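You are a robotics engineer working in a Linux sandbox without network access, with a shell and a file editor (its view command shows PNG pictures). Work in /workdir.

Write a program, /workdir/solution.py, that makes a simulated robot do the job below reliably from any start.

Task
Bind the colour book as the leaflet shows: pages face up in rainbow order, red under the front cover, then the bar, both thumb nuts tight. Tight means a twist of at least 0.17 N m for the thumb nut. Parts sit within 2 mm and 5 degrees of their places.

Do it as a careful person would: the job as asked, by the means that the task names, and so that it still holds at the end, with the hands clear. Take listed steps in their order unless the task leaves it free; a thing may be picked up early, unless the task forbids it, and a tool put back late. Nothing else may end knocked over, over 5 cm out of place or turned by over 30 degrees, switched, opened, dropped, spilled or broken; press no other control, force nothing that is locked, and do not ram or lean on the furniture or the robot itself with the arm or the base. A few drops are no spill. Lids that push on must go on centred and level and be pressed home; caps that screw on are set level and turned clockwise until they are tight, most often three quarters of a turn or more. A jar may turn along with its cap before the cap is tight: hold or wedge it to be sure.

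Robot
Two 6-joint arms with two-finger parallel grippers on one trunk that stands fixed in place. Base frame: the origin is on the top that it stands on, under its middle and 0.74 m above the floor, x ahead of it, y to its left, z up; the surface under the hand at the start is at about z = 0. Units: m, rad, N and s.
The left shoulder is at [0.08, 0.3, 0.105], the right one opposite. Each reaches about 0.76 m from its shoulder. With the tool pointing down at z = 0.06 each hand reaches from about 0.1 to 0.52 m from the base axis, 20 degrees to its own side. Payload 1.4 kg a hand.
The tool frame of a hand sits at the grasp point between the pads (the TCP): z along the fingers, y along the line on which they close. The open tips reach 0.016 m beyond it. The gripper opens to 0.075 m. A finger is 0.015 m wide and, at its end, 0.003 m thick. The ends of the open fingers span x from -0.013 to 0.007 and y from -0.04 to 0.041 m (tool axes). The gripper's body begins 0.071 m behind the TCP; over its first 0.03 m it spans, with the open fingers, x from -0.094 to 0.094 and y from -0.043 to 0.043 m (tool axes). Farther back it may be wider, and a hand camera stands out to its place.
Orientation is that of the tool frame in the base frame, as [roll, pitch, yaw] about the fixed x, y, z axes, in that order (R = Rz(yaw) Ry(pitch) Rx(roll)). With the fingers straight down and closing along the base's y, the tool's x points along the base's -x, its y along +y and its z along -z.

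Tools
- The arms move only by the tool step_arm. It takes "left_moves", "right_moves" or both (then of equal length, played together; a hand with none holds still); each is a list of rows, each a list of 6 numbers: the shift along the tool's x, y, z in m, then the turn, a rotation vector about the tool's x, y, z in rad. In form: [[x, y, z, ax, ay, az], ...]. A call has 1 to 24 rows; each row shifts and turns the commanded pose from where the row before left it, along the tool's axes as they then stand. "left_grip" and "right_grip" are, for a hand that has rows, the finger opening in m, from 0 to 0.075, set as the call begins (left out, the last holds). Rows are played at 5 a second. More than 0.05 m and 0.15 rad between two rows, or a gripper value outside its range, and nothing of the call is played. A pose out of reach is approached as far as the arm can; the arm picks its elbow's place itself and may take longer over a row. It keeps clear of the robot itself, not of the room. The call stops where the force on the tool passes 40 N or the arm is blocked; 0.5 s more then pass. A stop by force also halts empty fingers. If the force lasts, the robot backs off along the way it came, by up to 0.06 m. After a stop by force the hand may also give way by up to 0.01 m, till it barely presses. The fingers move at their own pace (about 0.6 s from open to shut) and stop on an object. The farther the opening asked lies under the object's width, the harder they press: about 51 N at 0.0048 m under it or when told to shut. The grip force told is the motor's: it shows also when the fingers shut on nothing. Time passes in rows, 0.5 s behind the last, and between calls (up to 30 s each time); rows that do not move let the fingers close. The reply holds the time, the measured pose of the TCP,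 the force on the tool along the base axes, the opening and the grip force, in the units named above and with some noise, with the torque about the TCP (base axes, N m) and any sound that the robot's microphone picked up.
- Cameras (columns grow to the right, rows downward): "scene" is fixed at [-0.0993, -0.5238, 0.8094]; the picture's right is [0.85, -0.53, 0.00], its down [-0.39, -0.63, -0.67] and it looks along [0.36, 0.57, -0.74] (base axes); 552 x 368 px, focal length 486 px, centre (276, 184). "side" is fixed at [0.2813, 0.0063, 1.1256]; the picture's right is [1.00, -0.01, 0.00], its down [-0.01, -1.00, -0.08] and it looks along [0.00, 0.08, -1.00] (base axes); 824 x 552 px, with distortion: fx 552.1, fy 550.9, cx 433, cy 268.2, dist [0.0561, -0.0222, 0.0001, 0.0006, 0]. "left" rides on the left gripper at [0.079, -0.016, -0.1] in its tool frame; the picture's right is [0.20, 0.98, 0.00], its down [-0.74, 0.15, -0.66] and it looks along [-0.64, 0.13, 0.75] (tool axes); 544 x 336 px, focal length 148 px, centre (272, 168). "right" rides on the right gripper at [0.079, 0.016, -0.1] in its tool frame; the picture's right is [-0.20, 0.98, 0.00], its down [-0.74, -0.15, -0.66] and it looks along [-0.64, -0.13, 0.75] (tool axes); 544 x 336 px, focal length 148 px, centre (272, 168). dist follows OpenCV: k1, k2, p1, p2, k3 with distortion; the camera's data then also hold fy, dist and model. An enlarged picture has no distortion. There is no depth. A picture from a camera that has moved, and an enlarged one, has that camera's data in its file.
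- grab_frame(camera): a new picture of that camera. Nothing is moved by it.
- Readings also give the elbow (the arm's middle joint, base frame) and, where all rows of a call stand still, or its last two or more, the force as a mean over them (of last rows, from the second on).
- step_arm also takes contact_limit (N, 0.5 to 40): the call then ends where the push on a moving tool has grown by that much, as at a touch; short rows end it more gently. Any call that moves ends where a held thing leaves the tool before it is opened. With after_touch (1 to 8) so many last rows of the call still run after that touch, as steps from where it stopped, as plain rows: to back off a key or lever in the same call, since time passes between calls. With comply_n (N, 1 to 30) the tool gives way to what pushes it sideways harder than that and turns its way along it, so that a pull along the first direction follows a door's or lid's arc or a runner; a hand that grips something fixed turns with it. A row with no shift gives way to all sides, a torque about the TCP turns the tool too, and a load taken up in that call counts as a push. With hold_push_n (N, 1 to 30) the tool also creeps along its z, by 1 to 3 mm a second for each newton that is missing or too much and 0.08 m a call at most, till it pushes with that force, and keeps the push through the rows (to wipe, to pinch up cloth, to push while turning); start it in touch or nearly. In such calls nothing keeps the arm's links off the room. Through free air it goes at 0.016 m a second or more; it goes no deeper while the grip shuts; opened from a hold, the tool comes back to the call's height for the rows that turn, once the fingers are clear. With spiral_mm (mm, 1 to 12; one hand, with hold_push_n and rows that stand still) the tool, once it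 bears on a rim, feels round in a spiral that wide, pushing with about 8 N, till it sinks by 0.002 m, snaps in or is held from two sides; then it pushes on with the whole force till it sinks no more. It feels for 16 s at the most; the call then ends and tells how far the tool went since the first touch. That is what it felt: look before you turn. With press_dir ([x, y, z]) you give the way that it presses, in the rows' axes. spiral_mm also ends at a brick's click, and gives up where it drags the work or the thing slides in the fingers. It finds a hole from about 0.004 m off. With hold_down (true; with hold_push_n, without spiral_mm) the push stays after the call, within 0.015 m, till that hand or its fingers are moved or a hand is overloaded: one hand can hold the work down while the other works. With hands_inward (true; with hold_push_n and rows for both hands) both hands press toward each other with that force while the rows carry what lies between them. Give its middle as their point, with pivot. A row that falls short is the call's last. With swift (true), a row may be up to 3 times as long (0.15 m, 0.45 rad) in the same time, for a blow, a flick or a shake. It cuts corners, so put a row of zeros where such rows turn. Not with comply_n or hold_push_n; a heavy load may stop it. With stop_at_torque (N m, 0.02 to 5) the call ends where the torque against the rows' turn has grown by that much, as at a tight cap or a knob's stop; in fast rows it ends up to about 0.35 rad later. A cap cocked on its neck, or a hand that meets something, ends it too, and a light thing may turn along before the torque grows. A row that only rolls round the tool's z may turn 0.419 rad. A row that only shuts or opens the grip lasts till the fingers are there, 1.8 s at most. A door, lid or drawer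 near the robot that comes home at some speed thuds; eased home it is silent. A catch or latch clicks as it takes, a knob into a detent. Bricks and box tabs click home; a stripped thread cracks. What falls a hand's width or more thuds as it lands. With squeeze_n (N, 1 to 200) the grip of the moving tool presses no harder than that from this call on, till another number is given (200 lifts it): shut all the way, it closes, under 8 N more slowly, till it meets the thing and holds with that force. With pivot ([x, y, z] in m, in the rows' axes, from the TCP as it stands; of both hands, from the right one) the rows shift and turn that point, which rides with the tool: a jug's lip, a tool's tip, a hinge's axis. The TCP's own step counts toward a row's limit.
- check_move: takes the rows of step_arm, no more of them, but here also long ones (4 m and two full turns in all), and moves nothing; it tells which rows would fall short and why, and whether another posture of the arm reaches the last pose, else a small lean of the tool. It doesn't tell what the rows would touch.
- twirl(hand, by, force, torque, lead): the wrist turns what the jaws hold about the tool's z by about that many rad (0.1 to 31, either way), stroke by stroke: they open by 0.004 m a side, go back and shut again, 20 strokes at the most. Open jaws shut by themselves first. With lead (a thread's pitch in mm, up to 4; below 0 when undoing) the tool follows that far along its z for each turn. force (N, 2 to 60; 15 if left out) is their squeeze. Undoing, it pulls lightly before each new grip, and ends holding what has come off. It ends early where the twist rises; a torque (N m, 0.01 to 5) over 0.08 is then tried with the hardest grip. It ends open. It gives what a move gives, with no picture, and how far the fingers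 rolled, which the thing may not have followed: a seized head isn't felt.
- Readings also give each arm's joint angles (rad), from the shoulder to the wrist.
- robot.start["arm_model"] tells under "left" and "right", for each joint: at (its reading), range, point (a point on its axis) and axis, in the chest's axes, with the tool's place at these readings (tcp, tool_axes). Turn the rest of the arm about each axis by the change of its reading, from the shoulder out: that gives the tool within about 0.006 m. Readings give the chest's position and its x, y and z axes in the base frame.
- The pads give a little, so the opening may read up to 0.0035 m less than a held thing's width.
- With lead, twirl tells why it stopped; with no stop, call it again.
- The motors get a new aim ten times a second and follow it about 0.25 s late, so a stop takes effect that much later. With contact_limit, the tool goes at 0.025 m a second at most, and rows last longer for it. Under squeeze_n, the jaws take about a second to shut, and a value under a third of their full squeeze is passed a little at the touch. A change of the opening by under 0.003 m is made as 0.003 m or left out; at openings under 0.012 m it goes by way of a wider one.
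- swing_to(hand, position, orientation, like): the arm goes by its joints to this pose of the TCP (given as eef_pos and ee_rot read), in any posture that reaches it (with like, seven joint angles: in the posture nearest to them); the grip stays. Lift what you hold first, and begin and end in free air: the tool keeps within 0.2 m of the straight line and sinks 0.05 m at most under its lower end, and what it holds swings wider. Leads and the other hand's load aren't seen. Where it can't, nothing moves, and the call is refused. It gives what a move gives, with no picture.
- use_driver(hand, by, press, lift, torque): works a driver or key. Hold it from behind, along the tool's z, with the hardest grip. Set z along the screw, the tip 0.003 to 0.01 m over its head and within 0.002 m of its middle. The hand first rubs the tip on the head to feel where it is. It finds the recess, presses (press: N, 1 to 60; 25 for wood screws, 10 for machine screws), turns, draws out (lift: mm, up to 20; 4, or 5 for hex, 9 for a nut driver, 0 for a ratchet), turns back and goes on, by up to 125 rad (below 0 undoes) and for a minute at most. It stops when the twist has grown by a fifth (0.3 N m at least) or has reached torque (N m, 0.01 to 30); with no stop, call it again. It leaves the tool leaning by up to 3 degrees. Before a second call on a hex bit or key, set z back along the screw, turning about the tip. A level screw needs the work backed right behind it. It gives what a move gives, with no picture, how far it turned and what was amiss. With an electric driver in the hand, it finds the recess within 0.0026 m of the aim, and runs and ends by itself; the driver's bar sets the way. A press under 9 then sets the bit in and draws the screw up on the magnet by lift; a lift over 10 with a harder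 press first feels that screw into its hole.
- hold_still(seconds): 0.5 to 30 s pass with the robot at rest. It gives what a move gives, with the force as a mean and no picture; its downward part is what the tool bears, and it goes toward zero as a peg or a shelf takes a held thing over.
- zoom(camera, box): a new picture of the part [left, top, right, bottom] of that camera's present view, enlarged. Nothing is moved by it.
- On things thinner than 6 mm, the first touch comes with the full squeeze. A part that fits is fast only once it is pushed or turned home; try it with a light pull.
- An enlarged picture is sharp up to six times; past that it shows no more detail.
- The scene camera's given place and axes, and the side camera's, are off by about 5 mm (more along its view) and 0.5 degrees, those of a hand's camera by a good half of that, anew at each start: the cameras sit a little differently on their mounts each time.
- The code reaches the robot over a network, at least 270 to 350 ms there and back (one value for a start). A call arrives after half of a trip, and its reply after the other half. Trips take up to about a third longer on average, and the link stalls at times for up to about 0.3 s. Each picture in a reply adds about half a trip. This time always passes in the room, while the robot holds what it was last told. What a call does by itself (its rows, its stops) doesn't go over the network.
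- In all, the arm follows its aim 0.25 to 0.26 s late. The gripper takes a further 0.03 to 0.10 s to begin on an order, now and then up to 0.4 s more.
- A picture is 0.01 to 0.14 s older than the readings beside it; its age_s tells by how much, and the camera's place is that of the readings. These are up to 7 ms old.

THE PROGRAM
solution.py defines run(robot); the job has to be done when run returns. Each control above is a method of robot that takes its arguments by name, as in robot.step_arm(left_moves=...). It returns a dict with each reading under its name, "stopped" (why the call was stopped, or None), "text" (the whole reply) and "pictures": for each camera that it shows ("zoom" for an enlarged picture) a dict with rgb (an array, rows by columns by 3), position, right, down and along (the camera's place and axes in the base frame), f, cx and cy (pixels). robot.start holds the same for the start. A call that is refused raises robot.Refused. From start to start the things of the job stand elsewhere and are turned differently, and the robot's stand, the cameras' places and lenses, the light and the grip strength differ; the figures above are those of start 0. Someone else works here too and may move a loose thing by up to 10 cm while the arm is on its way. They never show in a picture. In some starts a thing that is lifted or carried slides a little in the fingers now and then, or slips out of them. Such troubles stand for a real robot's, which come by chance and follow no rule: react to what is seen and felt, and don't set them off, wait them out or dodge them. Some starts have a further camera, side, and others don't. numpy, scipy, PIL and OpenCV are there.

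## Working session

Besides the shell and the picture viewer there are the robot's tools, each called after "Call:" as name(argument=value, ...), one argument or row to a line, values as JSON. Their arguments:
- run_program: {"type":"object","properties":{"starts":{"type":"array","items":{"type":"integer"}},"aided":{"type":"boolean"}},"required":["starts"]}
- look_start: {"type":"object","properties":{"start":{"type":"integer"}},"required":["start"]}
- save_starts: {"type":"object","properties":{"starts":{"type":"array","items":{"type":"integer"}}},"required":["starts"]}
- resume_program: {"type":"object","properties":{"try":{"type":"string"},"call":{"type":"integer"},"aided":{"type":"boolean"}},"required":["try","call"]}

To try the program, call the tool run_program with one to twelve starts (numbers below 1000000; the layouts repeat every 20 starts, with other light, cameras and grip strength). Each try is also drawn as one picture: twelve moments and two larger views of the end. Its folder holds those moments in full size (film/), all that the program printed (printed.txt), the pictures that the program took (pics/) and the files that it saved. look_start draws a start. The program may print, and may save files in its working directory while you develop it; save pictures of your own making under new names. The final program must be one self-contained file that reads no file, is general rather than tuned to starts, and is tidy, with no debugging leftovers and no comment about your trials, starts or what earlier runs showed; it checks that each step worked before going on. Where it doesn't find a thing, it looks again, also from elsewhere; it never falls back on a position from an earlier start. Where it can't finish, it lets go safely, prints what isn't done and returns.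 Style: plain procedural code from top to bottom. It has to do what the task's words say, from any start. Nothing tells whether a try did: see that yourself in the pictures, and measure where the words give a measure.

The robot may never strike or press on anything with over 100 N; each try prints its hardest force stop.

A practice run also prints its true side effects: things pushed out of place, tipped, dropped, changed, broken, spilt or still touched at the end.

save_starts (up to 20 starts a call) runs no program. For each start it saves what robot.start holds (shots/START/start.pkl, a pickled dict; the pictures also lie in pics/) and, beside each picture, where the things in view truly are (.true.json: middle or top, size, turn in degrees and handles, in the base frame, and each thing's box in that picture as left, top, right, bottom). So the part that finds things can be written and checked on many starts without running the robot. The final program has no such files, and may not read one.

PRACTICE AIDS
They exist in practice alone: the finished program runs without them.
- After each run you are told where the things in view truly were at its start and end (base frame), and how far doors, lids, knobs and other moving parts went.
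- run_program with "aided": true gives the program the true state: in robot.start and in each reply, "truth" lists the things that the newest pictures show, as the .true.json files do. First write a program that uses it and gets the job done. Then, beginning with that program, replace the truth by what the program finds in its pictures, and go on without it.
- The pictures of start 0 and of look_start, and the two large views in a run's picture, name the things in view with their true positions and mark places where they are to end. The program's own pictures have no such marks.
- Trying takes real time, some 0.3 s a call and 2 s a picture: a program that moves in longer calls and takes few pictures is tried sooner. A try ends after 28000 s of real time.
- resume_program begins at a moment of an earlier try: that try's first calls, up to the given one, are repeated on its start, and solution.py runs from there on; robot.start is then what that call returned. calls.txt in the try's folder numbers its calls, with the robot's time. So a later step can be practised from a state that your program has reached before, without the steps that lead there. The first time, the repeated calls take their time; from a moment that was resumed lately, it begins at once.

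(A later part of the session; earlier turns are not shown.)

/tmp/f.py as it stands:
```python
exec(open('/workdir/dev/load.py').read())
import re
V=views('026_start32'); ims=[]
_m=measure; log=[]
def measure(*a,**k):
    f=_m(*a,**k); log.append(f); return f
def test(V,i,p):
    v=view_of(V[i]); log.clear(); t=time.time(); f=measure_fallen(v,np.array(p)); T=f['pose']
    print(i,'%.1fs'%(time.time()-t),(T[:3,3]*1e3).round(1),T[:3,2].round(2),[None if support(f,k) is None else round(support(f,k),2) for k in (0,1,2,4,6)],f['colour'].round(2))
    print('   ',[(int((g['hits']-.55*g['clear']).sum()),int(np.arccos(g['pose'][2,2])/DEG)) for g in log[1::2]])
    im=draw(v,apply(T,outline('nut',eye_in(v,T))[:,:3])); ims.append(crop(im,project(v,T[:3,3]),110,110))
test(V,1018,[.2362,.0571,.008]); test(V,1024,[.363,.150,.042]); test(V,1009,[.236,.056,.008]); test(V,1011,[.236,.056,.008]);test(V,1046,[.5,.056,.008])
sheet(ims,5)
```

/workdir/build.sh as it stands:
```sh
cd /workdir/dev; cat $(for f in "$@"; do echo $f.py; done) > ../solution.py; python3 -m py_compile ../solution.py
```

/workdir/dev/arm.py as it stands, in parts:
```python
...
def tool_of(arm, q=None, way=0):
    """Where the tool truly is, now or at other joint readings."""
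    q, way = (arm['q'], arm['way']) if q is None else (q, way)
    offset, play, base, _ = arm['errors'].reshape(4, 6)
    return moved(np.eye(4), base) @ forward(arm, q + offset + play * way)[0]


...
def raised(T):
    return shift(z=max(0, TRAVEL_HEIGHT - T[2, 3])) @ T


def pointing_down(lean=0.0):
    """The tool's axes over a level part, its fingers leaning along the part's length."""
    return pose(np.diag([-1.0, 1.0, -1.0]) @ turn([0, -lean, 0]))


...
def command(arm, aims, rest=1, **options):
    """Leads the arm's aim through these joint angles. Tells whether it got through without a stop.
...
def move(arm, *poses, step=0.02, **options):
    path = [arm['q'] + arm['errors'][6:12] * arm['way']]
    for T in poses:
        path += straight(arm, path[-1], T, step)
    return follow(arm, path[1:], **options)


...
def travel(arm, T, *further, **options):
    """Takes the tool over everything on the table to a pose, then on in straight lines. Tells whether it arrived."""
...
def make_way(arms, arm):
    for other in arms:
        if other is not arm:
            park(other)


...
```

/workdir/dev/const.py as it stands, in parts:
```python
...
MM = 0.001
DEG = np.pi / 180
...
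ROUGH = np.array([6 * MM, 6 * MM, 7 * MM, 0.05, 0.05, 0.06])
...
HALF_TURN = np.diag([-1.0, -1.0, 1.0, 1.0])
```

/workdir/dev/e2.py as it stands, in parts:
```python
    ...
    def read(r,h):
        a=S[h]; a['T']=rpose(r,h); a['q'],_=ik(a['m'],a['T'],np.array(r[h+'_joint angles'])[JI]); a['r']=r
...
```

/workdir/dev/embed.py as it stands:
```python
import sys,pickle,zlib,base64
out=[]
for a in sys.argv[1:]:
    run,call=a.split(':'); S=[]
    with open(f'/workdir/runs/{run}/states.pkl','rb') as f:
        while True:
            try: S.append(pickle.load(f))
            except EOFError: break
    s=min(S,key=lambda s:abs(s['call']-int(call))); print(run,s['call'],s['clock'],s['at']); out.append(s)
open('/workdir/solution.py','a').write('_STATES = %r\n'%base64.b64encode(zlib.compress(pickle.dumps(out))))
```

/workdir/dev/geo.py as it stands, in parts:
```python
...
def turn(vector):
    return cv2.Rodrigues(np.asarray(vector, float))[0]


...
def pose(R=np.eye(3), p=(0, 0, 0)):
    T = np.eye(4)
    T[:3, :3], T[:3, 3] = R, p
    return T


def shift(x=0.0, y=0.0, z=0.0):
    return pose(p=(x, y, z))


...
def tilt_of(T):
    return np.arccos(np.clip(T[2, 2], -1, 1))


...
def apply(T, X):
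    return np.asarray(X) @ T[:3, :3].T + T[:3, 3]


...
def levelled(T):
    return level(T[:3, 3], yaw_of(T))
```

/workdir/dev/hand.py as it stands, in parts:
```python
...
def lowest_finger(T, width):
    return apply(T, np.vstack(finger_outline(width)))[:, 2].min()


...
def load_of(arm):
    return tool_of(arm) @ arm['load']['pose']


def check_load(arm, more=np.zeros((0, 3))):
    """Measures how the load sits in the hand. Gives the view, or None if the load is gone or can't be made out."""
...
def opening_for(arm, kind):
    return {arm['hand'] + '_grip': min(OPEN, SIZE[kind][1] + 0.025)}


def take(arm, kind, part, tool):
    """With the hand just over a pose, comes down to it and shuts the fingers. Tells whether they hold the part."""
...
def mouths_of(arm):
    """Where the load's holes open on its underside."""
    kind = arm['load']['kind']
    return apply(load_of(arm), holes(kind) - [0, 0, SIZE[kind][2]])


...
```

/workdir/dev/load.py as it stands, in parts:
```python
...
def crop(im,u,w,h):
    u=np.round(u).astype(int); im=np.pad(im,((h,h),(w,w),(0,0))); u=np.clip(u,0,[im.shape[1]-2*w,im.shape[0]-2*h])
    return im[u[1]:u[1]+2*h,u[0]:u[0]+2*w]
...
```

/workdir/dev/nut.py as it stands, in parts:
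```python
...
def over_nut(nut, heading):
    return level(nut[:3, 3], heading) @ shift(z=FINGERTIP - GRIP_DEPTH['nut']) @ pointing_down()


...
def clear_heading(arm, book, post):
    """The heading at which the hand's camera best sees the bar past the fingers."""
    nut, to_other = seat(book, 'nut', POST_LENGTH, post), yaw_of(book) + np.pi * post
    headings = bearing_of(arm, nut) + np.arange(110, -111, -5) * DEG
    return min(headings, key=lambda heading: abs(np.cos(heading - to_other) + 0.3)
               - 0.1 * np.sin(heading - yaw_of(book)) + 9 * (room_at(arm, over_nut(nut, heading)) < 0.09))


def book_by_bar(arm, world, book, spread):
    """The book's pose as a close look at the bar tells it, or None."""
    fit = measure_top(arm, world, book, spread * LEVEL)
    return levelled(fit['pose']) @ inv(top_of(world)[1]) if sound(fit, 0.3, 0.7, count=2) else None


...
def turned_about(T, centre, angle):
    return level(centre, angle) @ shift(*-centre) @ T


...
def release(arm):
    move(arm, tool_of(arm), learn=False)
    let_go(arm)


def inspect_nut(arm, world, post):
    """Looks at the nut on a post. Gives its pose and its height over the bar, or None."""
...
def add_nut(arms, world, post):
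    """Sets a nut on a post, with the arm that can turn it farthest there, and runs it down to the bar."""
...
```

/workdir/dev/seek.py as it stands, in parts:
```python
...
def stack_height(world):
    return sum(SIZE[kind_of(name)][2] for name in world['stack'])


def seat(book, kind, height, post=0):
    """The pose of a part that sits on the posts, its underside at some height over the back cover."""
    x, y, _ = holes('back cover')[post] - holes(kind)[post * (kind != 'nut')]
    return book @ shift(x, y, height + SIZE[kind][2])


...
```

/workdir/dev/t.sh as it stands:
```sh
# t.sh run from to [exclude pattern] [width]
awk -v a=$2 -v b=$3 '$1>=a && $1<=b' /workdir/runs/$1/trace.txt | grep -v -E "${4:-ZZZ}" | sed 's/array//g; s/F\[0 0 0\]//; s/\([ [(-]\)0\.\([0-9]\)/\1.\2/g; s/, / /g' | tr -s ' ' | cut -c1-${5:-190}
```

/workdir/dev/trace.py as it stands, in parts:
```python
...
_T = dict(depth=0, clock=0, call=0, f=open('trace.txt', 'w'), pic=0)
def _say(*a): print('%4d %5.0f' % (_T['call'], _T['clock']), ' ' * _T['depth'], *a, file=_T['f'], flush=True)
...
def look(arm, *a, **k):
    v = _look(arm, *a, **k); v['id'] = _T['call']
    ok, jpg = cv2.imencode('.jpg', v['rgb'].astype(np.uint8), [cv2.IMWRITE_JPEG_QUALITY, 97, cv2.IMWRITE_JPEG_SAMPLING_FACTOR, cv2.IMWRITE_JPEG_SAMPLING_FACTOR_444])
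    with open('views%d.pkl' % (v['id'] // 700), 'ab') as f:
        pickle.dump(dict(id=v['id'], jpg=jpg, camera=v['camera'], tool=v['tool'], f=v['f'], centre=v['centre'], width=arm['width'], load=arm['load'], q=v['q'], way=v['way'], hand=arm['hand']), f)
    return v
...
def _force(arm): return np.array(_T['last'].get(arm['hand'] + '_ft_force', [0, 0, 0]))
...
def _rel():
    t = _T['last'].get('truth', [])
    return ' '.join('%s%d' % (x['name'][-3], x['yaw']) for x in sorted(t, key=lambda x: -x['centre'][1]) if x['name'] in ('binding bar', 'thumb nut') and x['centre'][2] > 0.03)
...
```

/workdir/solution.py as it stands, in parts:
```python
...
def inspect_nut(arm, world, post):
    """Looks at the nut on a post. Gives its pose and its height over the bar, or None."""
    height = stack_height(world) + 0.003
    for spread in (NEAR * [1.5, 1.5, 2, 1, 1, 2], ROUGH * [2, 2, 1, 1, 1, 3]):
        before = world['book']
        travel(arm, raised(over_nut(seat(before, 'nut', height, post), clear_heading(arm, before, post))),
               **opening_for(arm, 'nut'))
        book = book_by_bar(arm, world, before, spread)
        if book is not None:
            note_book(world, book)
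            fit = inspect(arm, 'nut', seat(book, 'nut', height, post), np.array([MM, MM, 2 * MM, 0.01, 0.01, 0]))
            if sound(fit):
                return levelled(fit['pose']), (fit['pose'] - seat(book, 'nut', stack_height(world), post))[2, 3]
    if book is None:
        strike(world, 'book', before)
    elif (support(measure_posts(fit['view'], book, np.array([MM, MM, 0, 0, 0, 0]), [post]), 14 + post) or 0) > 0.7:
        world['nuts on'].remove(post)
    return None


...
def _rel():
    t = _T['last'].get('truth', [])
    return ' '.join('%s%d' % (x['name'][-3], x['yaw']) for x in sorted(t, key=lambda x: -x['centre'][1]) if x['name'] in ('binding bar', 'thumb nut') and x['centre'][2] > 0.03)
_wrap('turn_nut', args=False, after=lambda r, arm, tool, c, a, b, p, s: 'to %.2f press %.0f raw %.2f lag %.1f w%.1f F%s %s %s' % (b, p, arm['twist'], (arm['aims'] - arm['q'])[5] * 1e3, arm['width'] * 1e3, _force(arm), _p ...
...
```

```bash
cd /workdir && sh dev/t.sh 039_start45 0 9999 ZZZ 400 | grep -E "OVER|TEXT" | cut -d' ' -f1,4- | cut -c1-150
```

```text
 OVER wedge low -.0011029388051245308 [1.2 3.3 8.6]
 OVER grab 10.0 {'name': 'thumb nut' 'centre': [.335 .062 .044] 'size': [.025 .025 .012] 'yaw': -56.0 'tilt': 0 'foot_top_z': [.038 .05]}
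 OVER a 9 raw .36 w22.1 z57.8 t0.2 bar -113 rel 51
 OVER a 18 raw .45 w22.1 z58.8 t1.2 bar -116 rel 45
 OVER a 28 raw .49 w22.1 z59.7 t2.3 bar -118 rel 39
 OVER a 37 raw .54 w22.1 z60.6 t3.5 bar -121 rel 33
 OVER a 46 raw .65 w22.1 z60.4 t3.8 bar -121 rel 25
```

```bash
cd /workdir && sh dev/t.sh 034_start45 0 885 "measure |set_aim" 170 | head -40; wc -l runs/034_start45/calls.txt; sed -n '855,864p' runs/034_start45/calls.txt | cut -c1-120; tail -c 700 runs/034_start45/solution.py | head -c 10; grep -n "def experiment" -A14 runs/034_start45/solution.py | cut -c1-150
```

```text
 861 1484 RESUME ('add_nut' 1) 1482.7 ['stopped' 'text' 'clock' 'left_eef_pos' 'left_ee_rot' 'left_ft_force' 'left_ft_torque' 'left_width' 'left_gripper_force' 'left_join
 862 1486 travel L (327.9 56.8 80.0 y177.8 t180.0) = True [-.2 .6 -.3 .9 -2.3 3.8]
 863 1486 book_by_bar = (295.2 17.9 4.6 y-108.8 t0.0) 
 864 1486 inspect_nut = [(328.5 56.9 49.1 y-121.2 t0.0) -.0005] 
 864 1486 OVER free .12 -.0005170405272890283
 865 1491 travel L (295.6 409.9 120.0 y-155.0 t174.3) = True [ 3.6 4.4 1.3 6. -5.6 10. ]
 867 1496 travel R (296.8 -33.4 80.0 y143.4 t180.0) = True [ .2 -.6 1.4 .7 5. .4]
 868 1496 book_by_bar = (296.3 25.1 4.8 y-107.0 t0.0) 
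 868 1496 OVER wedge .4448749394363303 [ 61.5 -18.8 -76.6]
 870 1505 travel R (238.2 -17.8 52.8 y-107.0 t140.0) (238.2 -17.8 17.8 y-107.0 t140.0) = True [1.9 1.5 1.3 3.3 2.3 5.9]
 870 1505 OVER wedge low .00666021237600321 [ 1.3 -.2 3.9]
 872 1511 travel L (328.5 56.9 60.8 y-150.0 t180.0) = True [-2.6 -.7 -2.6 -.8 5.1 -3.6]
 873 1513 lower_shoulder L .0014 2 = True tool (325.5 56.5 56.8 y-150.3 t179.6) F[-5.3 4.1 -.8]
 875 1515 check_load L = v875 (2.9 -.7 -7.3 y-176.3 t0.1) w23.8 z [37.6] 
 876 1518 move L (325.9 56.5 57.0 y-150.3 t179.6) = True (([ .1 .1 .1 1.8 -1.6 -.6]) ([-1. 1.5 1.5]))
 879 1520 OVER 0 raw -.013 lag -1.9 [-1.3 1.5 .7] G52 w23.8 z57.1 hand 29.7 nut -56.0 bar -108.0 rel 52.0
 880 1523 move L (325.8 56.7 57.0 y-154.9 t179.6) = True (([-.3 -.6 -.8 -2.2 8.4 12.6]) ([-4.6 3.2 1.4]))
 883 1525 OVER 1 raw .157 lag -18.9 [-3.9 3.7 1.9] G52 w23.8 z56.7 hand 25.5 nut -60.0 bar -109.0 rel 49.0
 884 1527 move L (325.8 57.0 57.0 y-159.5 t179.6) = True (([-.3 -.9 -.5 -5. 8.5 10.3]) ([-7.5 6. .1]))
1172 runs/034_start45/calls.txt
855 1475.6 s step_arm
856 1477.3 s step_arm
857 1479.2 s step_arm
858 1480.3 s swing_to
859 1482.7 s step_arm
860 1483.1 s zoom
861 1483.8 s zoom
862 1486.2 s step_arm
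863 1486.6 s zoom
864 1487.3 s zoom
lUl/ax54yk1906:def experiment(arms, world):
1907-    L, R = arms
1908-    make_way(arms, L)
1909-    world['nut pose'], height = inspect_nut(L, world, 0)
1910-    _say('OVER free', np.median(L['twists']), height)
1911-    make_way(arms, R)
1912-    wedge(R, world)
1913-    probe(L, world, 0, 0.08, 16, 3, 30 * DEG)
1914-    probe(L, world, 0, 0.08, 16, 3, 30 * DEG)
1915-    probe(L, world, 0, 0.08, 16, 3, -60 * DEG)
1916-    probe(L, world, 0, 0.15, 20, 3, 30 * DEG)
1917-_STATES = b'eJzFWnlcTGv4b99kD1nv4N5kq+wJPTWDVOomURI11dTMNM1Ms7ThFpHStGAKRZaQQpIoy+1t48paKZI2V/YYe0L6nVlOulST3+f+7u/8MXPO83zPeb/v933OuzzvCVWJDzZUk
```

```bash
cd /workdir && grep -n "def experiment" -A22 runs/033_start45/solution.py | cut -c1-150 | grep -v _STATES;  sh dev/t.sh 033_start45 0 9999 ZZZ 200 | grep -E "OVER|TEXT" | awk '{print $1,$4,$5,$6,$(NF-10),$(NF-9),$(NF-8),$(NF-2),$NF}' | head -70 | paste - - - 
```

```text
1908:def experiment(arms, world):
1909-    L, R = arms
1910-    make_way(arms, L)
1911-    world['nut pose'], height = inspect_nut(L, world, 0)
1912-    _say('OVER free', np.median(L['twists']), height)
1913-    make_way(arms, R)
1914-    wedge(R, world)
1915-    probe(L, world, 0, 0.06, 12, 0, 30 * DEG)
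1916-    probe(L, world, 0, -0.1, 12, 0, -35 * DEG)
1917-    probe(L, world, 0, -0.1, 12, 0, -35 * DEG)
1918-    probe(L, world, 0, 0.1, 12, 0, 30 * DEG)
1919-    probe(L, world, 0, 0.1, 12, 0, 30 * DEG)
1920-    probe(L, world, 0, 0.1, 12, 0, 30 * DEG)awk: cmd. line:1: (FILENAME=- FNR=1) fatal: attempt to access field -4
```

```bash
cd /workdir && sh dev/t.sh 033_start45 0 9999 ZZZ 200 | grep -E "OVER|TEXT" | sed 's/\[[^]]*\]//; s/lag [^ ]* //; s/G5. //; s/hand [^ ]* nut [^ ]* //' | cut -d' ' -f5- | head -44 | paste - - ; grep -n "^def wedge" -A9 runs/033_start45/solution.py | cut -c1-170
```

```text
free .12 -.000475472934411747	wedge .7718208664721877
0 raw .007  w23.8 z57.3 bar -107.0 rel 52.0	1 raw .240  w23.8 z56.6 bar -109.0 rel 52.0
2 raw .257  w23.8 z56.9 bar -111.0 rel 51.0	3 raw .333  w23.5 z57.2 bar -112.0 rel 51.0
4 raw .280  w23.5 z57.2 bar -113.0 rel 51.0	5 raw .177  w23.0 z57.0 bar -112.0 rel 51.0
6 raw .073  w22.4 z57.0 bar -111.0 rel 51.0	7 raw .220  w22.1 z57.0 bar -111.0 rel 50.0
8 raw .367  w22.1 z57.1 bar -113.0 rel 51.0	9 raw .273  w22.1 z56.7 bar -113.0 rel 47.0
10 raw .303  w22.1 z56.7 bar -114.0 rel 45.0	11 raw .257  w22.1 z56.6 bar -114.0 rel 42.0
0 raw -.007  w23.5 z56.8 bar -114.0 rel 42.0	1 raw -.210  w23.5 z55.6 bar -109.0 rel 42.0
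2 raw -.240  w23.5 z56.0 bar -105.0 rel 43.0	3 raw -.190  w23.5 z56.2 bar -103.0 rel 47.0
4 raw -.243  w23.5 z56.2 bar -103.0 rel 53.0	5 raw -.270  w23.5 z56.3 bar -103.0 rel 58.0
6 raw -.257  w23.5 z56.1 bar -103.0 rel 64.0	7 raw -.210  w23.5 z55.9 bar -103.0 rel 70.0
8 raw -.187  w23.5 z56.1 bar -103.0 rel 76.0	9 raw -.170  w23.5 z56.1 bar -103.0 rel 81.0
10 raw -.217  w23.5 z55.8 bar -103.0 rel 87.0	11 raw -.180  w23.5 z56.0 bar -103.0 rel 93.0
0 raw -.013  w22.1 z57.4 bar -104.0 rel 93.0	raw -.260  w22.1 z57.2 bar -101.0 rel 94.0
raw -.320  w22.1 z56.4 bar -99.0 rel 98.0	raw -.360  w22.1 z56.1 bar -99.0 rel 103.0
raw -.277  w22.1 z57.0 bar -100.0 rel 110.0	raw -.230  w22.1 z56.7 bar -100.0 rel 116.0
raw -.200  w22.1 z57.0 bar -101.0 rel 123.0	raw -.173  w22.1 z56.8 bar -101.0 rel 129.0
raw -.130  w22.1 z57.1 bar -101.0 rel 135.0	raw -.130  w22.1 z56.9 bar -101.0 rel 140.0
raw -.127  w22.1 z57.3 bar -102.0 rel 147.0	raw -.120  w22.1 z57.2 bar -102.0 rel 153.0
raw .007  w22.1 z59.8 bar -101.0 rel 153.0	raw .087  w22.1 z59.1 bar -101.0 rel 147.0
raw .090  w22.1 z59.2 bar -102.0 rel 143.0	raw .103  w22.1 z59.2 bar -102.0 rel 137.0
raw .143  w22.1 z59.1 bar -102.0 rel 132.0	raw .117  w22.1 z59.0 bar -102.0 rel 126.0
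1876:def wedge(arm, world):
1877-    book = world['book']
1878-    travel(arm, raised(over_nut(seat(book, 'nut', stack_height(world), 1), clear_heading(arm, book, 1))), right_grip=0.075)
1879-    book = book_by_bar(arm, world, book, ROUGH)
1880-    tool = pointing_down(35 * DEG)
1881-    tool = shift(z=-lowest_finger(tool, 0)) @ tool
1882-    tool = book @ shift(0.062, 0, 0.006) @ HALF_TURN @ tool
1883-    _say('OVER wedge', room_at(arm, tool))
1884-    travel(arm, shift(z=0.035) @ tool, tool, learn=False)
1885-    grip(arm, 0.057)
```

```bash
cd /workdir && cat > dev/e18.py <<'EOF'


def wedge(arm, world, pushes=()):
    book = world['book']
    travel(arm, raised(over_nut(seat(book, 'nut', stack_height(world), 1), clear_heading(arm, book, 1))), right_grip=0.075)
    book = book_by_bar(arm, world, book, ROUGH)
    tool = book @ shift(0.058, -0.033, 0.001) @ pose(turn([40 * DEG, 0, 0])) @ HALF_TURN @ shift(z=0.0157) @ pointing_down()
    travel(arm, shift(z=0.035) @ tool, tool, learn=False, right_grip=0.0)
    for f in pushes: move(arm, tool, learn=False, push=f)

S = {}

def grab(arm, nut, heading=None):
    if heading is None:
        travel(arm, raised(over_nut(nut, 20 * DEG))); look(arm)
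        t = max((t for t in _T['last']['truth'] if t['name'] == 'thumb nut' and t['centre'][2] > 0.03), key=lambda t: t['centre'][1])
        heading = (t['yaw'] + 21) % 45
    tool = over_nut(nut, heading * DEG)
    travel(arm, shift(z=0.004) @ tool, learn=False, **opening_for(arm, 'nut'))
    take(arm, 'nut', nut, tool); check_load(arm)
    S.update(tool=tool_of(arm), centre=mouths_of(arm)[0], a=0, arm=arm)
    _say('OVER grab', heading)

def drop():
    arm = S['arm']; move(arm, tool_of(arm), learn=False); check_load(arm); nut = levelled(load_of(arm)); release(arm); return nut

def go(step, n, press=0, tilt=(0, 0), top=0.7):
    arm, out = S['arm'], []
    for k in range(n):
        S['a'] += step
        move(arm, turned_about(S['tool'], S['centre'], -S['a']) @ pose(turn([tilt[0] * DEG, tilt[1] * DEG, 0])), learn=False, push=press)
        r = arm['twist']; command(arm, []); r = (r + arm['twist']) / 2
        t = [int(x[1:]) for x in _rel().split()]
        out.append('%d:%.2f' % ((t[0] - t[1] + 180) % 360 - 180, r))
        if abs(r) > top: break
    M = tool_of(arm)[:3, :3].T @ arm['reply'][arm['hand'] + '_ft_torque']
    bt = [x.get('tilt') for x in _T['last']['truth'] if x['name'] == 'binding bar']
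    _say('OVER', 'p%d t%s' % (press, tilt), ' '.join(out), 'Fz%.0f M%.2f %.2f' % (_force(arm)[2], *M[:2]), 'w%.1f z%.1f t%.1f' % (arm['width'] * 1e3, tool_of(arm)[2, 3] * 1e3, 180 - tilt_of(tool_of(arm)) / DEG), 'bar', t[1], bt)
    return abs(r) > top
EOF
cat > dev/e19.py <<'EOF'

def experiment(arms, world):
    arm, helper = arms
    make_way(arms, arm); nut, _ = inspect_nut(arm, world, 0)
    make_way(arms, helper)
    wedge(helper, world)
    grab(arm, nut, 30)
    for k in range(2):
        for p, t in ((3, (0, 0)), (0, (0, 0)), (-3, (0, 0)), (3, (0, 0)), (10, (0, 0)), (6, (3, 0)), (6, (-3, 0)), (6, (0, 3)), (6, (0, -3)), (3, (0, 0))):
            go(0.06, 2, p, t)
        nut = drop()
        grab(arm, nut)
    go(0.16, 8, 0)
    drop()
EOF
sh build.sh const geo vis det arm seek hand nut trace e18 e19 && python3 dev/embed.py 029_start45:861
```

```text
029_start45 861 1482.7 ('add_nut', 1)
```

Call:
resume_program(
  try="029_start45",
  call=861,
  aided=true,
)

```text
start 45: the program ran to its end; ended at 1713 s after 140 calls; force stops 0; side effects: cb back is still touched; picture: runs/040_start45/film.png
truly, at the start (base frame, m): back cover middle [0.347, -0.005, 0.024], turned -90.0 degrees; pink page middle [0.364, 0.222, 0.016], turned -1.0 degrees; purple page middle [0.39, -0.411, 0.016], turned 0.0 degrees; blue page middle [0.39, -0.159, 0.016], turned 0.0 degrees; green page middle [0.366, 0.39, 0.016], turned -1.0 degrees; yellow page middle [0.362, 0.138, 0.016], turned -1.0 degrees; orange page middle [0.39, -0.327, 0.016], turned 0.0 degrees; red page middle [0.365, 0.306, 0.016], turned -1.0 degrees; front cover middle [0.39, -0.243, 0.016], turned 0.0 degrees; binding bar middle [0.239, 0.216, 0.01], turned -91.0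 degrees; thumb nut middle [0.265, -0.175, 0.012], turned 180.0 degrees; thumb nut middle [0.249, -0.254, 0.012], turned -29.0 degrees; right page board middle [0.35, -0.285, 0.007], turned -90.0 degrees; left page board middle [0.324, 0.265, 0.007], turned -91.0 degrees; blue t-shirt middle [0.611, 0.389, 0.036], its own corners (two of the hem, then the upper outer ends) [[0.532, 0.385, 0.005], [0.604, 0.393, 0.005], [0.66, 0.291, 0.005], [0.556, 0.466, 0.005]], the middle of its top edge [0.695, 0.367, 0.009], 21% lying open; washing basket middle [0.608, 0.38, 0.03], turned -90.0 degrees
truly, at the end (base frame, m): back cover middle [0.326, 0.015, 0.024], turned -137.0 degrees; pink page middle [0.325, 0.014, 0.006], turned -136.0 degrees; purple page middle [0.325, 0.014, 0.009], turned -137.0 degrees; blue page middle [0.325, 0.014, 0.012], turned -136.0 degrees; green page middle [0.325, 0.015, 0.015], turned -137.0 degrees; yellow page middle [0.325, 0.015, 0.018], turned -137.0 degrees; orange page middle [0.325, 0.014, 0.021], turned -136.0 degrees; red page middle [0.326, 0.015, 0.024], turned -136.0 degrees; front cover middle [0.325, 0.015, 0.028], turned -137.0 degrees; binding bar middle [0.338, 0.002, 0.034], turned -137.0 degrees; thumb nut middle [0.373, 0.034, 0.043], turned 118.0 degrees; thumb nut middle [0.249, -0.254, 0.012], turned -29.0 degrees; colour book leaflet middle [0.602, -0.028, 0.133], turned -87.0 degrees; left page board middle [0.325, 0.268, 0.007], turned -91.0 degrees; right page board middle [0.35, -0.285, 0.007], turned -90.0 degrees; washing basket middle [0.608, 0.38, 0.03], turned -90.0 degrees
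```

```bash
cd /workdir && sh dev/t.sh 040_start45 0 9999 ZZZ 400 | grep -E "OVER|TEXT" | cut -d' ' -f5- | cut -c1-170
```

```text
grab 30
p3 t(0 0) 50:0.17 47:0.16 Fz0 M-.04 -.04 w23.8 z57.0 t0.7 bar -109 [0]
p0 t(0 0) 44:0.20 41:0.20 Fz-0 M-.12 .09 w23.8 z57.6 t0.7 bar -110 [0]
p-3 t(0 0) 40:0.14 38:0.16 Fz-3 M0.16 .01 w23.8 z60.1 t0.8 bar -114 [2]
p3 t(0 0) 36:0.18 33:0.18 Fz1 M-.18 .08 w23.8 z57.1 t0.7 bar -114 [0]
p10 t(0 0) 29:0.16 26:0.18 Fz3 M-.18 .17 w23.8 z56.4 t0.9 bar -114 [0]
p6 t(3 0) 23:0.20 20:0.18 Fz4 M-.41 -.08 w23.5 z56.2 t2.5 bar -114 [1]
p6 t(-3 0) 20:0.16 17:0.17 Fz2 M0.43 -.00 w23.5 z56.3 t2.7 bar -114 [2]
p6 t(0 3) 17:0.16 16:0.10 Fz4 M-.09 -.11 w22.7 z55.5 t2.1 bar -114 [0]
p6 t(0 -3) 17:0.10 15:0.18 Fz-1 M0.14 .00 w22.1 z54.7 t3.8 bar -114 [0]
p3 t(0 0) 14:0.20 11:0.18 Fz2 M0.03 -.19 w22.1 z55.6 t1.9 bar -116 [1]
grab 6.0
p3 t(0 0) 10:0.19 6:0.19 Fz-1 M-.09 -.02 w22.1 z56.8 t0.2 bar -117 [0]
p0 t(0 0) 3:0.20 -1:0.19 Fz-0 M-.09 .07 w22.1 z57.3 t0.0 bar -117 [0]
p-3 t(0 0) -2:0.21 -3:0.18 Fz-4 M0.11 -.16 w22.1 z60.9 t1.8 bar -122 [2]
p3 t(0 0) -6:0.23 -10:0.25 Fz1 M-.08 .03 w22.1 z57.8 t1.4 bar -122 [1]
p10 t(0 0) -13:0.25 -16:0.23 Fz4 M0.15 .21 w22.1 z56.5 t1.7 bar -122 [0]
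p6 t(3 0) -20:0.26 -23:0.28 Fz3 M-.46 -.18 w22.1 z56.3 t2.3 bar -122 [1]
p6 t(-3 0) -26:0.21 -29:0.21 Fz6 M0.54 .20 w22.4 z55.8 t2.8 bar -122 [0]
p6 t(0 3) -33:0.28 -37:0.26 Fz5 M-.18 -.08 w22.1 z56.4 t1.2 bar -122 [1]
p6 t(0 -3) -40:0.30 -43:0.25 Fz4 M-.22 -.05 w22.1 z55.7 t4.4 bar -122 [1]
p3 t(0 0) -45:0.22 -48:0.25 Fz3 M0.38 -.09 w22.1 z56.1 t2.2 bar -124 [0]
grab 29.0
p0 t(0 0) -51:0.28 -56:0.34 -65:0.32 -73:0.33 -80:0.40 -88:0.35 -97:0.39 -106:0.41 Fz2 M0.16 -.15 w22.4 z58.8 t4.2 bar -137 [4]
```

```bash
cd /workdir && cat > dev/e19.py <<'EOF'

def experiment(arms, world):
    arm, helper = arms
    make_way(arms, arm); nut, _ = inspect_nut(arm, world, 0)
    make_way(arms, helper)
    wedge(helper, world, (3, 6, 10, 14))
    book = world['book']
    grab(arm, nut)
    base = None
    go(0.08, 4, 3, top=0.5)
    for dz, push in ((0, 0), (0, 14), (0.008, 0), (0, 14), (0.017, 0), (0, 0), (0, 0), (0, 14)):
        go(-(S['a'] + 0.1) / 2 if False else -0.2, 2, 0)
        tool = shift(z=dz) @ S['wedge']
        move(helper, shift(z=0.01) @ tool, tool, learn=False)
        for f in (3, 6, 10, 14):
            if push: move(helper, tool, learn=False, push=f)
        _say('OVER wedge', dz, push, '%.1f' % (lowest_finger(tool_of(helper), 0) * 1e3))
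        go(0.1, 6, 3, top=0.5)
        look(helper, apply(tool_of(helper), [[0, 0, 0.0157], [-0.04, 0.03, 0], [0.01, -0.03, 0.02]]))
    drop()
EOF
sed -i "s/^    for f in pushes: move/    S['wedge'] = tool\n    for f in pushes: move/" dev/e18.py
sh build.sh const geo vis det arm seek hand nut trace e18 e19 && python3 dev/embed.py 029_start45:861
```

```text
029_start45 861 1482.7 ('add_nut', 1)
```

Call:
resume_program(
  try="029_start45",
  call=861,
  aided=true,
)

```text
start 45: the program ran to its end; ended at 1785 s after 187 calls; force stops 0; side effects: none; picture: runs/041_start45/film.png
truly, at the start (base frame, m): back cover middle [0.347, -0.005, 0.024], turned -90.0 degrees; pink page middle [0.364, 0.222, 0.016], turned -1.0 degrees; purple page middle [0.39, -0.411, 0.016], turned 0.0 degrees; blue page middle [0.39, -0.159, 0.016], turned 0.0 degrees; green page middle [0.366, 0.39, 0.016], turned -1.0 degrees; yellow page middle [0.362, 0.138, 0.016], turned -1.0 degrees; orange page middle [0.39, -0.327, 0.016], turned 0.0 degrees; red page middle [0.365, 0.306, 0.016], turned -1.0 degrees; front cover middle [0.39, -0.243, 0.016], turned 0.0 degrees; binding bar middle [0.239, 0.216, 0.01], turned -91.0 degrees; thumb nut middle [0.265, -0.175, 0.012], turned 180.0 degrees; thumb nut middle [0.249, -0.254, 0.012], turned -29.0 degrees; right page board middle [0.35, -0.285, 0.007], turned -90.0 degrees; left page board middle [0.324, 0.265, 0.007], turned -91.0 degrees; blue t-shirt middle [0.611, 0.389, 0.036], its own corners (two of the hem, then the upper outer ends) [[0.532, 0.385, 0.005], [0.604, 0.393, 0.005], [0.66, 0.291, 0.005], [0.556, 0.466, 0.005]], the middle of its top edge [0.695, 0.367, 0.009], 21% lying open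; washing basket middle [0.608, 0.38, 0.03], turned -90.0 degrees
truly, at the end (base frame, m): back cover middle [0.305, 0.025, 0.024], turned -115.0 degrees; pink page middle [0.305, 0.025, 0.006], turned -115.0 degrees; purple page middle [0.305, 0.025, 0.009], turned -115.0 degrees; blue page middle [0.305, 0.024, 0.012], turned -115.0 degrees; green page middle [0.305, 0.025, 0.015], turned -115.0 degrees; yellow page middle [0.305, 0.025, 0.018], turned -115.0 degrees; orange page middle [0.305, 0.025, 0.021], turned -115.0 degrees; red page middle [0.305, 0.025, 0.024], turned -115.0 degrees; front cover middle [0.305, 0.025, 0.028], turned -115.0 degrees; binding bar middle [0.321, 0.018, 0.034], turned -115.0 degrees; thumb nut middle [0.342, 0.06, 0.044], turned -151.0 degrees; thumb nut middle [0.249, -0.254, 0.012], turned -29.0 degrees; left page board middle [0.326, 0.272, 0.007], turned -91.0 degrees; colour book leaflet middle [0.602, -0.028, 0.133], turned -87.0 degrees; right page board middle [0.35, -0.285, 0.007], turned -90.0 degrees; washing basket middle [0.608, 0.38, 0.03], turned -90.0 degrees
```

```bash
cd /workdir && sh dev/t.sh 041_start45 0 9999 ZZZ 400 | grep -E "OVER|TEXT" | grep -v "OVER p0" | cut -d' ' -f5- | cut -c1-170
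```

```text
grab 10.0
p3 t(0 0) 51:0.21 50:0.37 46:0.41 42:0.47 Fz0 M-.15 .23 w22.4 z56.7 t0.1 bar -112 [0]
wedge 0 0 5.4
p3 t(0 0) 42:0.17 42:0.17 42:0.23 36:0.17 32:0.17 27:0.19 Fz1 M0.06 .00 w22.1 z55.9 t0.5 bar -111 [0]
wedge 0 14 -1.0
p3 t(0 0) 28:0.16 27:0.14 27:0.14 27:0.23 26:0.47 22:0.62 Fz4 M0.07 .25 w22.4 z56.7 t0.3 bar -114 [0]
wedge .008 0 12.3
p3 t(0 0) 22:0.16 22:0.12 20:0.26 17:0.29 10:0.30 8:0.32 Fz0 M0.23 .08 w22.4 z56.3 t0.4 bar -114 [0]
wedge 0 14 -1.0
p3 t(0 0) 9:0.15 9:0.08 8:0.17 9:0.43 6:0.72 Fz3 M0.16 .17 w22.4 z56.2 t0.4 bar -114 [0]
wedge .017 0 20.5
p3 t(0 0) 7:0.16 6:0.15 6:0.42 5:0.48 3:0.48 -4:0.27 Fz5 M0.33 .00 w22.4 z56.0 t2.2 bar -118 [0]
wedge 0 0 6.1
t(0 0) -5:0.20 -4:0.24 -8:0.23 -13:0.23 -18:0.25 -23:0.23 Fz4 M0.11 -.13 w22.4 z55.5 t0.6 bar -112 [1]
0 0 4.7
t(0 0) -22:0.21 -23:0.07 -23:0.18 -24:0.21 -29:0.24 -35:0.26 Fz4 M-.07 .09 w22.1 z55.7 t0.6 bar -112 [0]
0 14 -1.1
t(0 0) -34:0.16 -35:0.19 -35:0.17 -34:0.27 -36:0.51 Fz5 M0.22 .15 w22.1 z56.7 t1.5 bar -115 [1]
```

```bash
cd /workdir && grep STATE runs/029_start45/trace.txt | tail -4; cat > dev/e19.py <<'EOF'

def experiment(arms, world):
    global running_stroke, run_down
    arm, helper = arms
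    old, old_run = running_stroke, run_down
    class Done(Exception): pass
    def running_stroke(arm, thread, span):
        thread['height'] -= 8 * MM
        old(arm, thread, span)
        thread['height'] += 8 * MM
        if thread['seated'] and thread['height'] < 10 * MM: release(arm); raise Done
    try: add_nut(arms, world, 0)
    except Done: pass
    make_way(arms, arm); nut, h = inspect_nut(arm, world, 0)
    _say('OVER height', h)
    make_way(arms, helper)
    wedge(helper, world, (3, 6, 10, 14))
    for k in range(3):
        grab(arm, nut)
        r = go(0.1, 16, 3, top=0.6)
        nut = drop()
        if r: break
EOF
sh build.sh const geo vis det arm seek hand nut trace e18 e19 && python3 dev/embed.py 029_start45:580
```

```text
 516   795  STATE ('add_layer', 'front cover')
 574   896  STATE ('add_layer', 'bar')
 636   980  STATE ('add_nut', 0)
 861  1483  STATE ('add_nut', 1)
029_start45 574 896.1 ('add_layer', 'bar')
```

Call:
resume_program(
  try="029_start45",
  call=574,
  aided=true,
)

```text
start 45: the program ran to its end; ended at 1076 s after 110 calls; force stops 0; side effects: none; picture: runs/042_start45/film.png
truly, at the start (base frame, m): back cover middle [0.347, -0.005, 0.024], turned -90.0 degrees; pink page middle [0.364, 0.222, 0.016], turned -1.0 degrees; purple page middle [0.39, -0.411, 0.016], turned 0.0 degrees; blue page middle [0.39, -0.159, 0.016], turned 0.0 degrees; green page middle [0.366, 0.39, 0.016], turned -1.0 degrees; yellow page middle [0.362, 0.138, 0.016], turned -1.0 degrees; orange page middle [0.39, -0.327, 0.016], turned 0.0 degrees; red page middle [0.365, 0.306, 0.016], turned -1.0 degrees; front cover middle [0.39, -0.243, 0.016], turned 0.0 degrees; binding bar middle [0.239, 0.216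, 0.01], turned -91.0 degrees; thumb nut middle [0.265, -0.175, 0.012], turned 180.0 degrees; thumb nut middle [0.249, -0.254, 0.012], turned -29.0 degrees; right page board middle [0.35, -0.285, 0.007], turned -90.0 degrees; left page board middle [0.324, 0.265, 0.007], turned -91.0 degrees; blue t-shirt middle [0.611, 0.389, 0.036], its own corners (two of the hem, then the upper outer ends) [[0.532, 0.385, 0.005], [0.604, 0.393, 0.005], [0.66, 0.291, 0.005], [0.556, 0.466, 0.005]], the middle of its top edge [0.695, 0.367, 0.009], 21% lying open; washing basket middle [0.608, 0.38, 0.03], turned -90.0 degrees
truly, at the end (base frame, m): back cover middle [0.324, 0.003, 0.024], turned -89.0 degrees; pink page middle [0.324, 0.002, 0.006], turned -88.0 degrees; purple page middle [0.324, 0.002, 0.009], turned -89.0 degrees; blue page middle [0.325, 0.002, 0.012], turned -88.0 degrees; green page middle [0.324, 0.003, 0.015], turned -89.0 degrees; yellow page middle [0.324, 0.003, 0.018], turned -89.0 degrees; orange page middle [0.325, 0.002, 0.021], turned -89.0 degrees; red page middle [0.324, 0.003, 0.024], turned -89.0 degrees; front cover middle [0.324, 0.003, 0.028], turned -89.0 degrees; binding bar middle [0.239, 0.216, 0.01], turned -91.0 degrees; thumb nut middle [0.341, 0.051, 0.049], turned -7.0 degrees; thumb nut middle [0.249, -0.254, 0.012], turned -29.0 degrees; right page board middle [0.35, -0.285, 0.007], turned -90.0 degrees; left page board middle [0.324, 0.265, 0.007], turned -91.0 degrees; colour book leaflet middle [0.602, -0.028, 0.133], turned -87.0 degrees; washing basket middle [0.608, 0.38, 0.03], turned -90.0 degrees
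Traceback (most recent call last):
  File "solution.py", line 2034, in run
    globals().get('experiment', globals().get('bind'))(state['arms'], state['world'])
    ~~~~~~~~~~~~~~~~~~~~~~~~~~~~~~~~~~~~~~~~~~~~~~~~~~^^^^^^^^^^^^^^^^^^^^^^^^^^^^^^^
  File "solution.py", line 2090, in experiment
    make_way(arms, arm); nut, h = inspect_nut(arm, world, 0)
                         ^^^^^^
TypeError: cannot unpack non-iterable NoneType object
```

```bash
cd /workdir && sh dev/t.sh 042_start45 0 9999 ZZZ 400 | grep -E "turn_nut" | awk '{printf "%s:%s ", $7,$11}'; echo; sh dev/t.sh 042_start45 0 9999 ZZZ 400 | grep -E "inspect_nut" | awk '{printf "%s ", $NF}'; echo;  sh dev/t.sh 042_start45 0 9999 ZZZ 400 | grep -E "OVER|TEXT|Error|set_on" | cut -d' ' -f4- | cut -c1-270
```

```text
2.98:.13 
None None None None None None None None None 
> set_on L 0
< set_on = True 
```

```bash
cd /workdir && sed -i 's/height = stack_height(world) + 0.003$/height = stack_height(world) + 0.0105/' solution.py && grep -c "+ 0.0105" solution.py
```

```text
1
```

Call:
resume_program(
  try="029_start45",
  call=574,
  aided=true,
)

```text
start 45: the program ran to its end; ended at 1381 s after 217 calls; force stops 0; side effects: cb back is still touched; cb nut0 is still touched; picture: runs/043_start45/film.png
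truly, at the start (base frame, m): back cover middle [0.347, -0.005, 0.024], turned -90.0 degrees; pink page middle [0.364, 0.222, 0.016], turned -1.0 degrees; purple page middle [0.39, -0.411, 0.016], turned 0.0 degrees; blue page middle [0.39, -0.159, 0.016], turned 0.0 degrees; green page middle [0.366, 0.39, 0.016], turned -1.0 degrees; yellow page middle [0.362, 0.138, 0.016], turned -1.0 degrees; orange page middle [0.39, -0.327, 0.016], turned 0.0 degrees; red page middle [0.365, 0.306, 0.016], turned -1.0 degrees; front cover middle [0.39, -0.243, 0.016], turned 0.0 degrees; binding bar middle [0.239, 0.216, 0.01], turned -91.0 degrees; thumb nut middle [0.265, -0.175, 0.012], turned 180.0 degrees; thumb nut middle [0.249, -0.254, 0.012], turned -29.0 degrees; right page board middle [0.35, -0.285, 0.007], turned -90.0 degrees; left page board middle [0.324, 0.265, 0.007], turned -91.0 degrees; blue t-shirt middle [0.611, 0.389, 0.036], its own corners (two of the hem, then the upper outer ends) [[0.532, 0.385, 0.005], [0.604, 0.393, 0.005], [0.66, 0.291, 0.005], [0.556, 0.466, 0.005]], the middle of its top edge [0.695, 0.367, 0.009], 21% lying open; washing basket middle [0.608, 0.38, 0.03], turned -90.0 degrees
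truly, at the end (base frame, m): back cover middle [0.316, 0.012, 0.024], turned -89.0 degrees; pink page middle [0.315, 0.012, 0.006], turned -89.0 degrees; purple page middle [0.316, 0.012, 0.009], turned -89.0 degrees; blue page middle [0.316, 0.012, 0.012], turned -89.0 degrees; green page middle [0.315, 0.012, 0.015], turned -89.0 degrees; yellow page middle [0.315, 0.012, 0.018], turned -89.0 degrees; orange page middle [0.316, 0.012, 0.021], turned -89.0 degrees; red page middle [0.315, 0.012, 0.024], turned -89.0 degrees; front cover middle [0.315, 0.012, 0.028], turned -89.0 degrees; binding bar middle [0.239, 0.216, 0.01], turned -91.0 degrees; thumb nut middle [0.333, 0.06, 0.044], turned 177.0 degrees; thumb nut middle [0.249, -0.254, 0.012], turned -29.0 degrees; left page board middle [0.324, 0.265, 0.007], turned -91.0 degrees; right page board middle [0.35, -0.285, 0.007], turned -90.0 degrees; colour book leaflet middle [0.602, -0.028, 0.133], turned -87.0 degrees; washing basket middle [0.608, 0.38, 0.03], turned -90.0 degrees
Traceback (most recent call last):
  File "solution.py", line 2034, in run
    globals().get('experiment', globals().get('bind'))(state['arms'], state['world'])
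    ~~~~~~~~~~~~~~~~~~~~~~~~~~~~~~~~~~~~~~~~~~~~~~~~~~^^^^^^^^^^^^^^^^^^^^^^^^^^^^^^^
  File "solution.py", line 2096, in experiment
    r = go(0.1, 16, 3, top=0.6)
  File "solution.py", line 2071, in go
    out.append('%d:%.2f' % ((t[0] - t[1] + 180) % 360 - 180, r))
                                    ~^^^
IndexError: list index out of range
```

```bash
cd /workdir && R=043_start45; sh dev/t.sh $R 0 9999 ZZZ 400 | grep -E "turn_nut" | awk '{printf "%s:%s ", $7,$11}'; echo; sh dev/t.sh $R 0 9999 ZZZ 400 | grep -E "inspect_nut" | awk '{printf "%s ", $NF}'; echo;  sh dev/t.sh $R 0 9999 ZZZ 400 | grep -E "OVER|TEXT|Error|set_on" | cut -d' ' -f3- | cut -c1-270
```

```text
2.98:.13 3.84:.15 3.84:.14 3.84:.11 3.84:.14 3.84:.12 3.84:.13 2.91:.12 3.26:.06 3.61:.11 3.84:.10 .35:.12 .70:.07 1.05:.14 1.40:.09 1.75:.07 2.10:.09 2.45:.13 2.80:.12 3.15:.12 3.50:.10 3.84:.12 .35:.09 .70:.08 1.05:.09 1.40:.07 1.75:.10 2.10:.08 2.45:.11 2.80:.11 3.15:.18 
.0126] .0121] .0115] .0108] .0103] .0096] .0090] .0083] .0076] .0072] 
963 > set_on L 0
988 < set_on = True 
1338 OVER height .007174346606660942
1377 OVER grab 22.0
```

```bash
cd /workdir && python3 - <<'EOF'
s=open('solution.py').read()
s=s.replace("x['name'] in ('binding bar', 'thumb nut') and x['centre'][2] > 0.03)","x['name'] in ('front cover', 'thumb nut') and x['centre'][2] > 0.025)")
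s=s.replace("r = go(0.1, 16, 3, top=0.6)\n        nut = drop()\n        if r: break","r = go(0.07, 22, 3, top=0.85)\n        nut = drop()\n        if r or k == 1: break")
open('solution.py','w').write(s)
EOF
```

```text
(no output)
```

Call:
resume_program(
  try="029_start45",
  call=574,
  aided=true,
)

```text
start 45: the program ran to its end; ended at 1433 s after 254 calls; force stops 0; side effects: none; picture: runs/044_start45/film.png
truly, at the start (base frame, m): back cover middle [0.347, -0.005, 0.024], turned -90.0 degrees; pink page middle [0.364, 0.222, 0.016], turned -1.0 degrees; purple page middle [0.39, -0.411, 0.016], turned 0.0 degrees; blue page middle [0.39, -0.159, 0.016], turned 0.0 degrees; green page middle [0.366, 0.39, 0.016], turned -1.0 degrees; yellow page middle [0.362, 0.138, 0.016], turned -1.0 degrees; orange page middle [0.39, -0.327, 0.016], turned 0.0 degrees; red page middle [0.365, 0.306, 0.016], turned -1.0 degrees; front cover middle [0.39, -0.243, 0.016], turned 0.0 degrees; binding bar middle [0.239, 0.216, 0.01], turned -91.0 degrees; thumb nut middle [0.265, -0.175, 0.012], turned 180.0 degrees; thumb nut middle [0.249, -0.254, 0.012], turned -29.0 degrees; right page board middle [0.35, -0.285, 0.007], turned -90.0 degrees; left page board middle [0.324, 0.265, 0.007], turned -91.0 degrees; blue t-shirt middle [0.611, 0.389, 0.036], its own corners (two of the hem, then the upper outer ends) [[0.532, 0.385, 0.005], [0.604, 0.393, 0.005], [0.66, 0.291, 0.005], [0.556, 0.466, 0.005]], the middle of its top edge [0.695, 0.367, 0.009], 21% lying open; washing basket middle [0.608, 0.38, 0.03], turned -90.0 degrees
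truly, at the end (base frame, m): back cover middle [0.328, 0.006, 0.024], turned -104.0 degrees; pink page middle [0.328, 0.006, 0.006], turned -104.0 degrees; purple page middle [0.328, 0.006, 0.009], turned -104.0 degrees; blue page middle [0.328, 0.006, 0.012], turned -104.0 degrees; green page middle [0.328, 0.006, 0.015], turned -104.0 degrees; yellow page middle [0.328, 0.006, 0.018], turned -104.0 degrees; orange page middle [0.328, 0.006, 0.021], turned -104.0 degrees; red page middle [0.328, 0.006, 0.024], turned -104.0 degrees; front cover middle [0.328, 0.006, 0.028], turned -104.0 degrees; binding bar middle [0.239, 0.216, 0.01], turned -91.0 degrees; thumb nut middle [0.357, 0.049, 0.044], turned 116.0 degrees; thumb nut middle [0.249, -0.254, 0.012], turned -29.0 degrees; left page board middle [0.324, 0.265, 0.007], turned -91.0 degrees; right page board middle [0.35, -0.285, 0.007], turned -90.0 degrees; colour book leaflet middle [0.602, -0.028, 0.133], turned -87.0 degrees; washing basket middle [0.608, 0.38, 0.03], turned -90.0 degrees
```

```bash
cd /workdir && R=044_start45; sh dev/t.sh $R 0 9999 ZZZ 400 | grep -E "turn_nut" | tail -6 | awk '{printf "%s:%s %s %s | ", $7,$11,$(NF-1),$NF}'; echo;  sh dev/t.sh $R 0 9999 ZZZ 400 | grep -E "OVER|TEXT|Error" | cut -d' ' -f3- | cut -c1-370
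```

```text
2.10:.11 n-129 v-88 | 2.45:.10 n-148 v-88 | 2.80:.13 n-168 v-88 | 3.15:.13 n173 v-88 | 3.50:.11 n159 v-88 | 3.84:.16 n142 v-89 | 
1359 OVER height .007118622081301651
1396 OVER grab 28.0
1423 OVER p3 t(0 0) -130:0.17 -130:0.27 -134:0.33 -137:0.30 -141:0.35 -140:0.51 -141:0.74 -140:0.61 -140:0.85 Fz5 M-.32 .11 w22.7 z54.9 t3.3 bar -104 [0]
```

```bash
cd /workdir && ls runs/040_start45/film; python3 -c "
from PIL import Image
im=Image.open('runs/040_start45/film.png'); print(im.size)
w,h=im.size
im.crop((0,int(h*0.58),w,h)).save('/tmp/a.png')"
```

```text
00_1483s.png
01_1483s.png
02_1561s.png
03_1561s.png
04_1561s.png
05_1561s.png
06_1644s.png
07_1644s.png
08_1644s.png
09_1644s.png
10_1713s.png
11_1713s.png
(1280, 1000)
```

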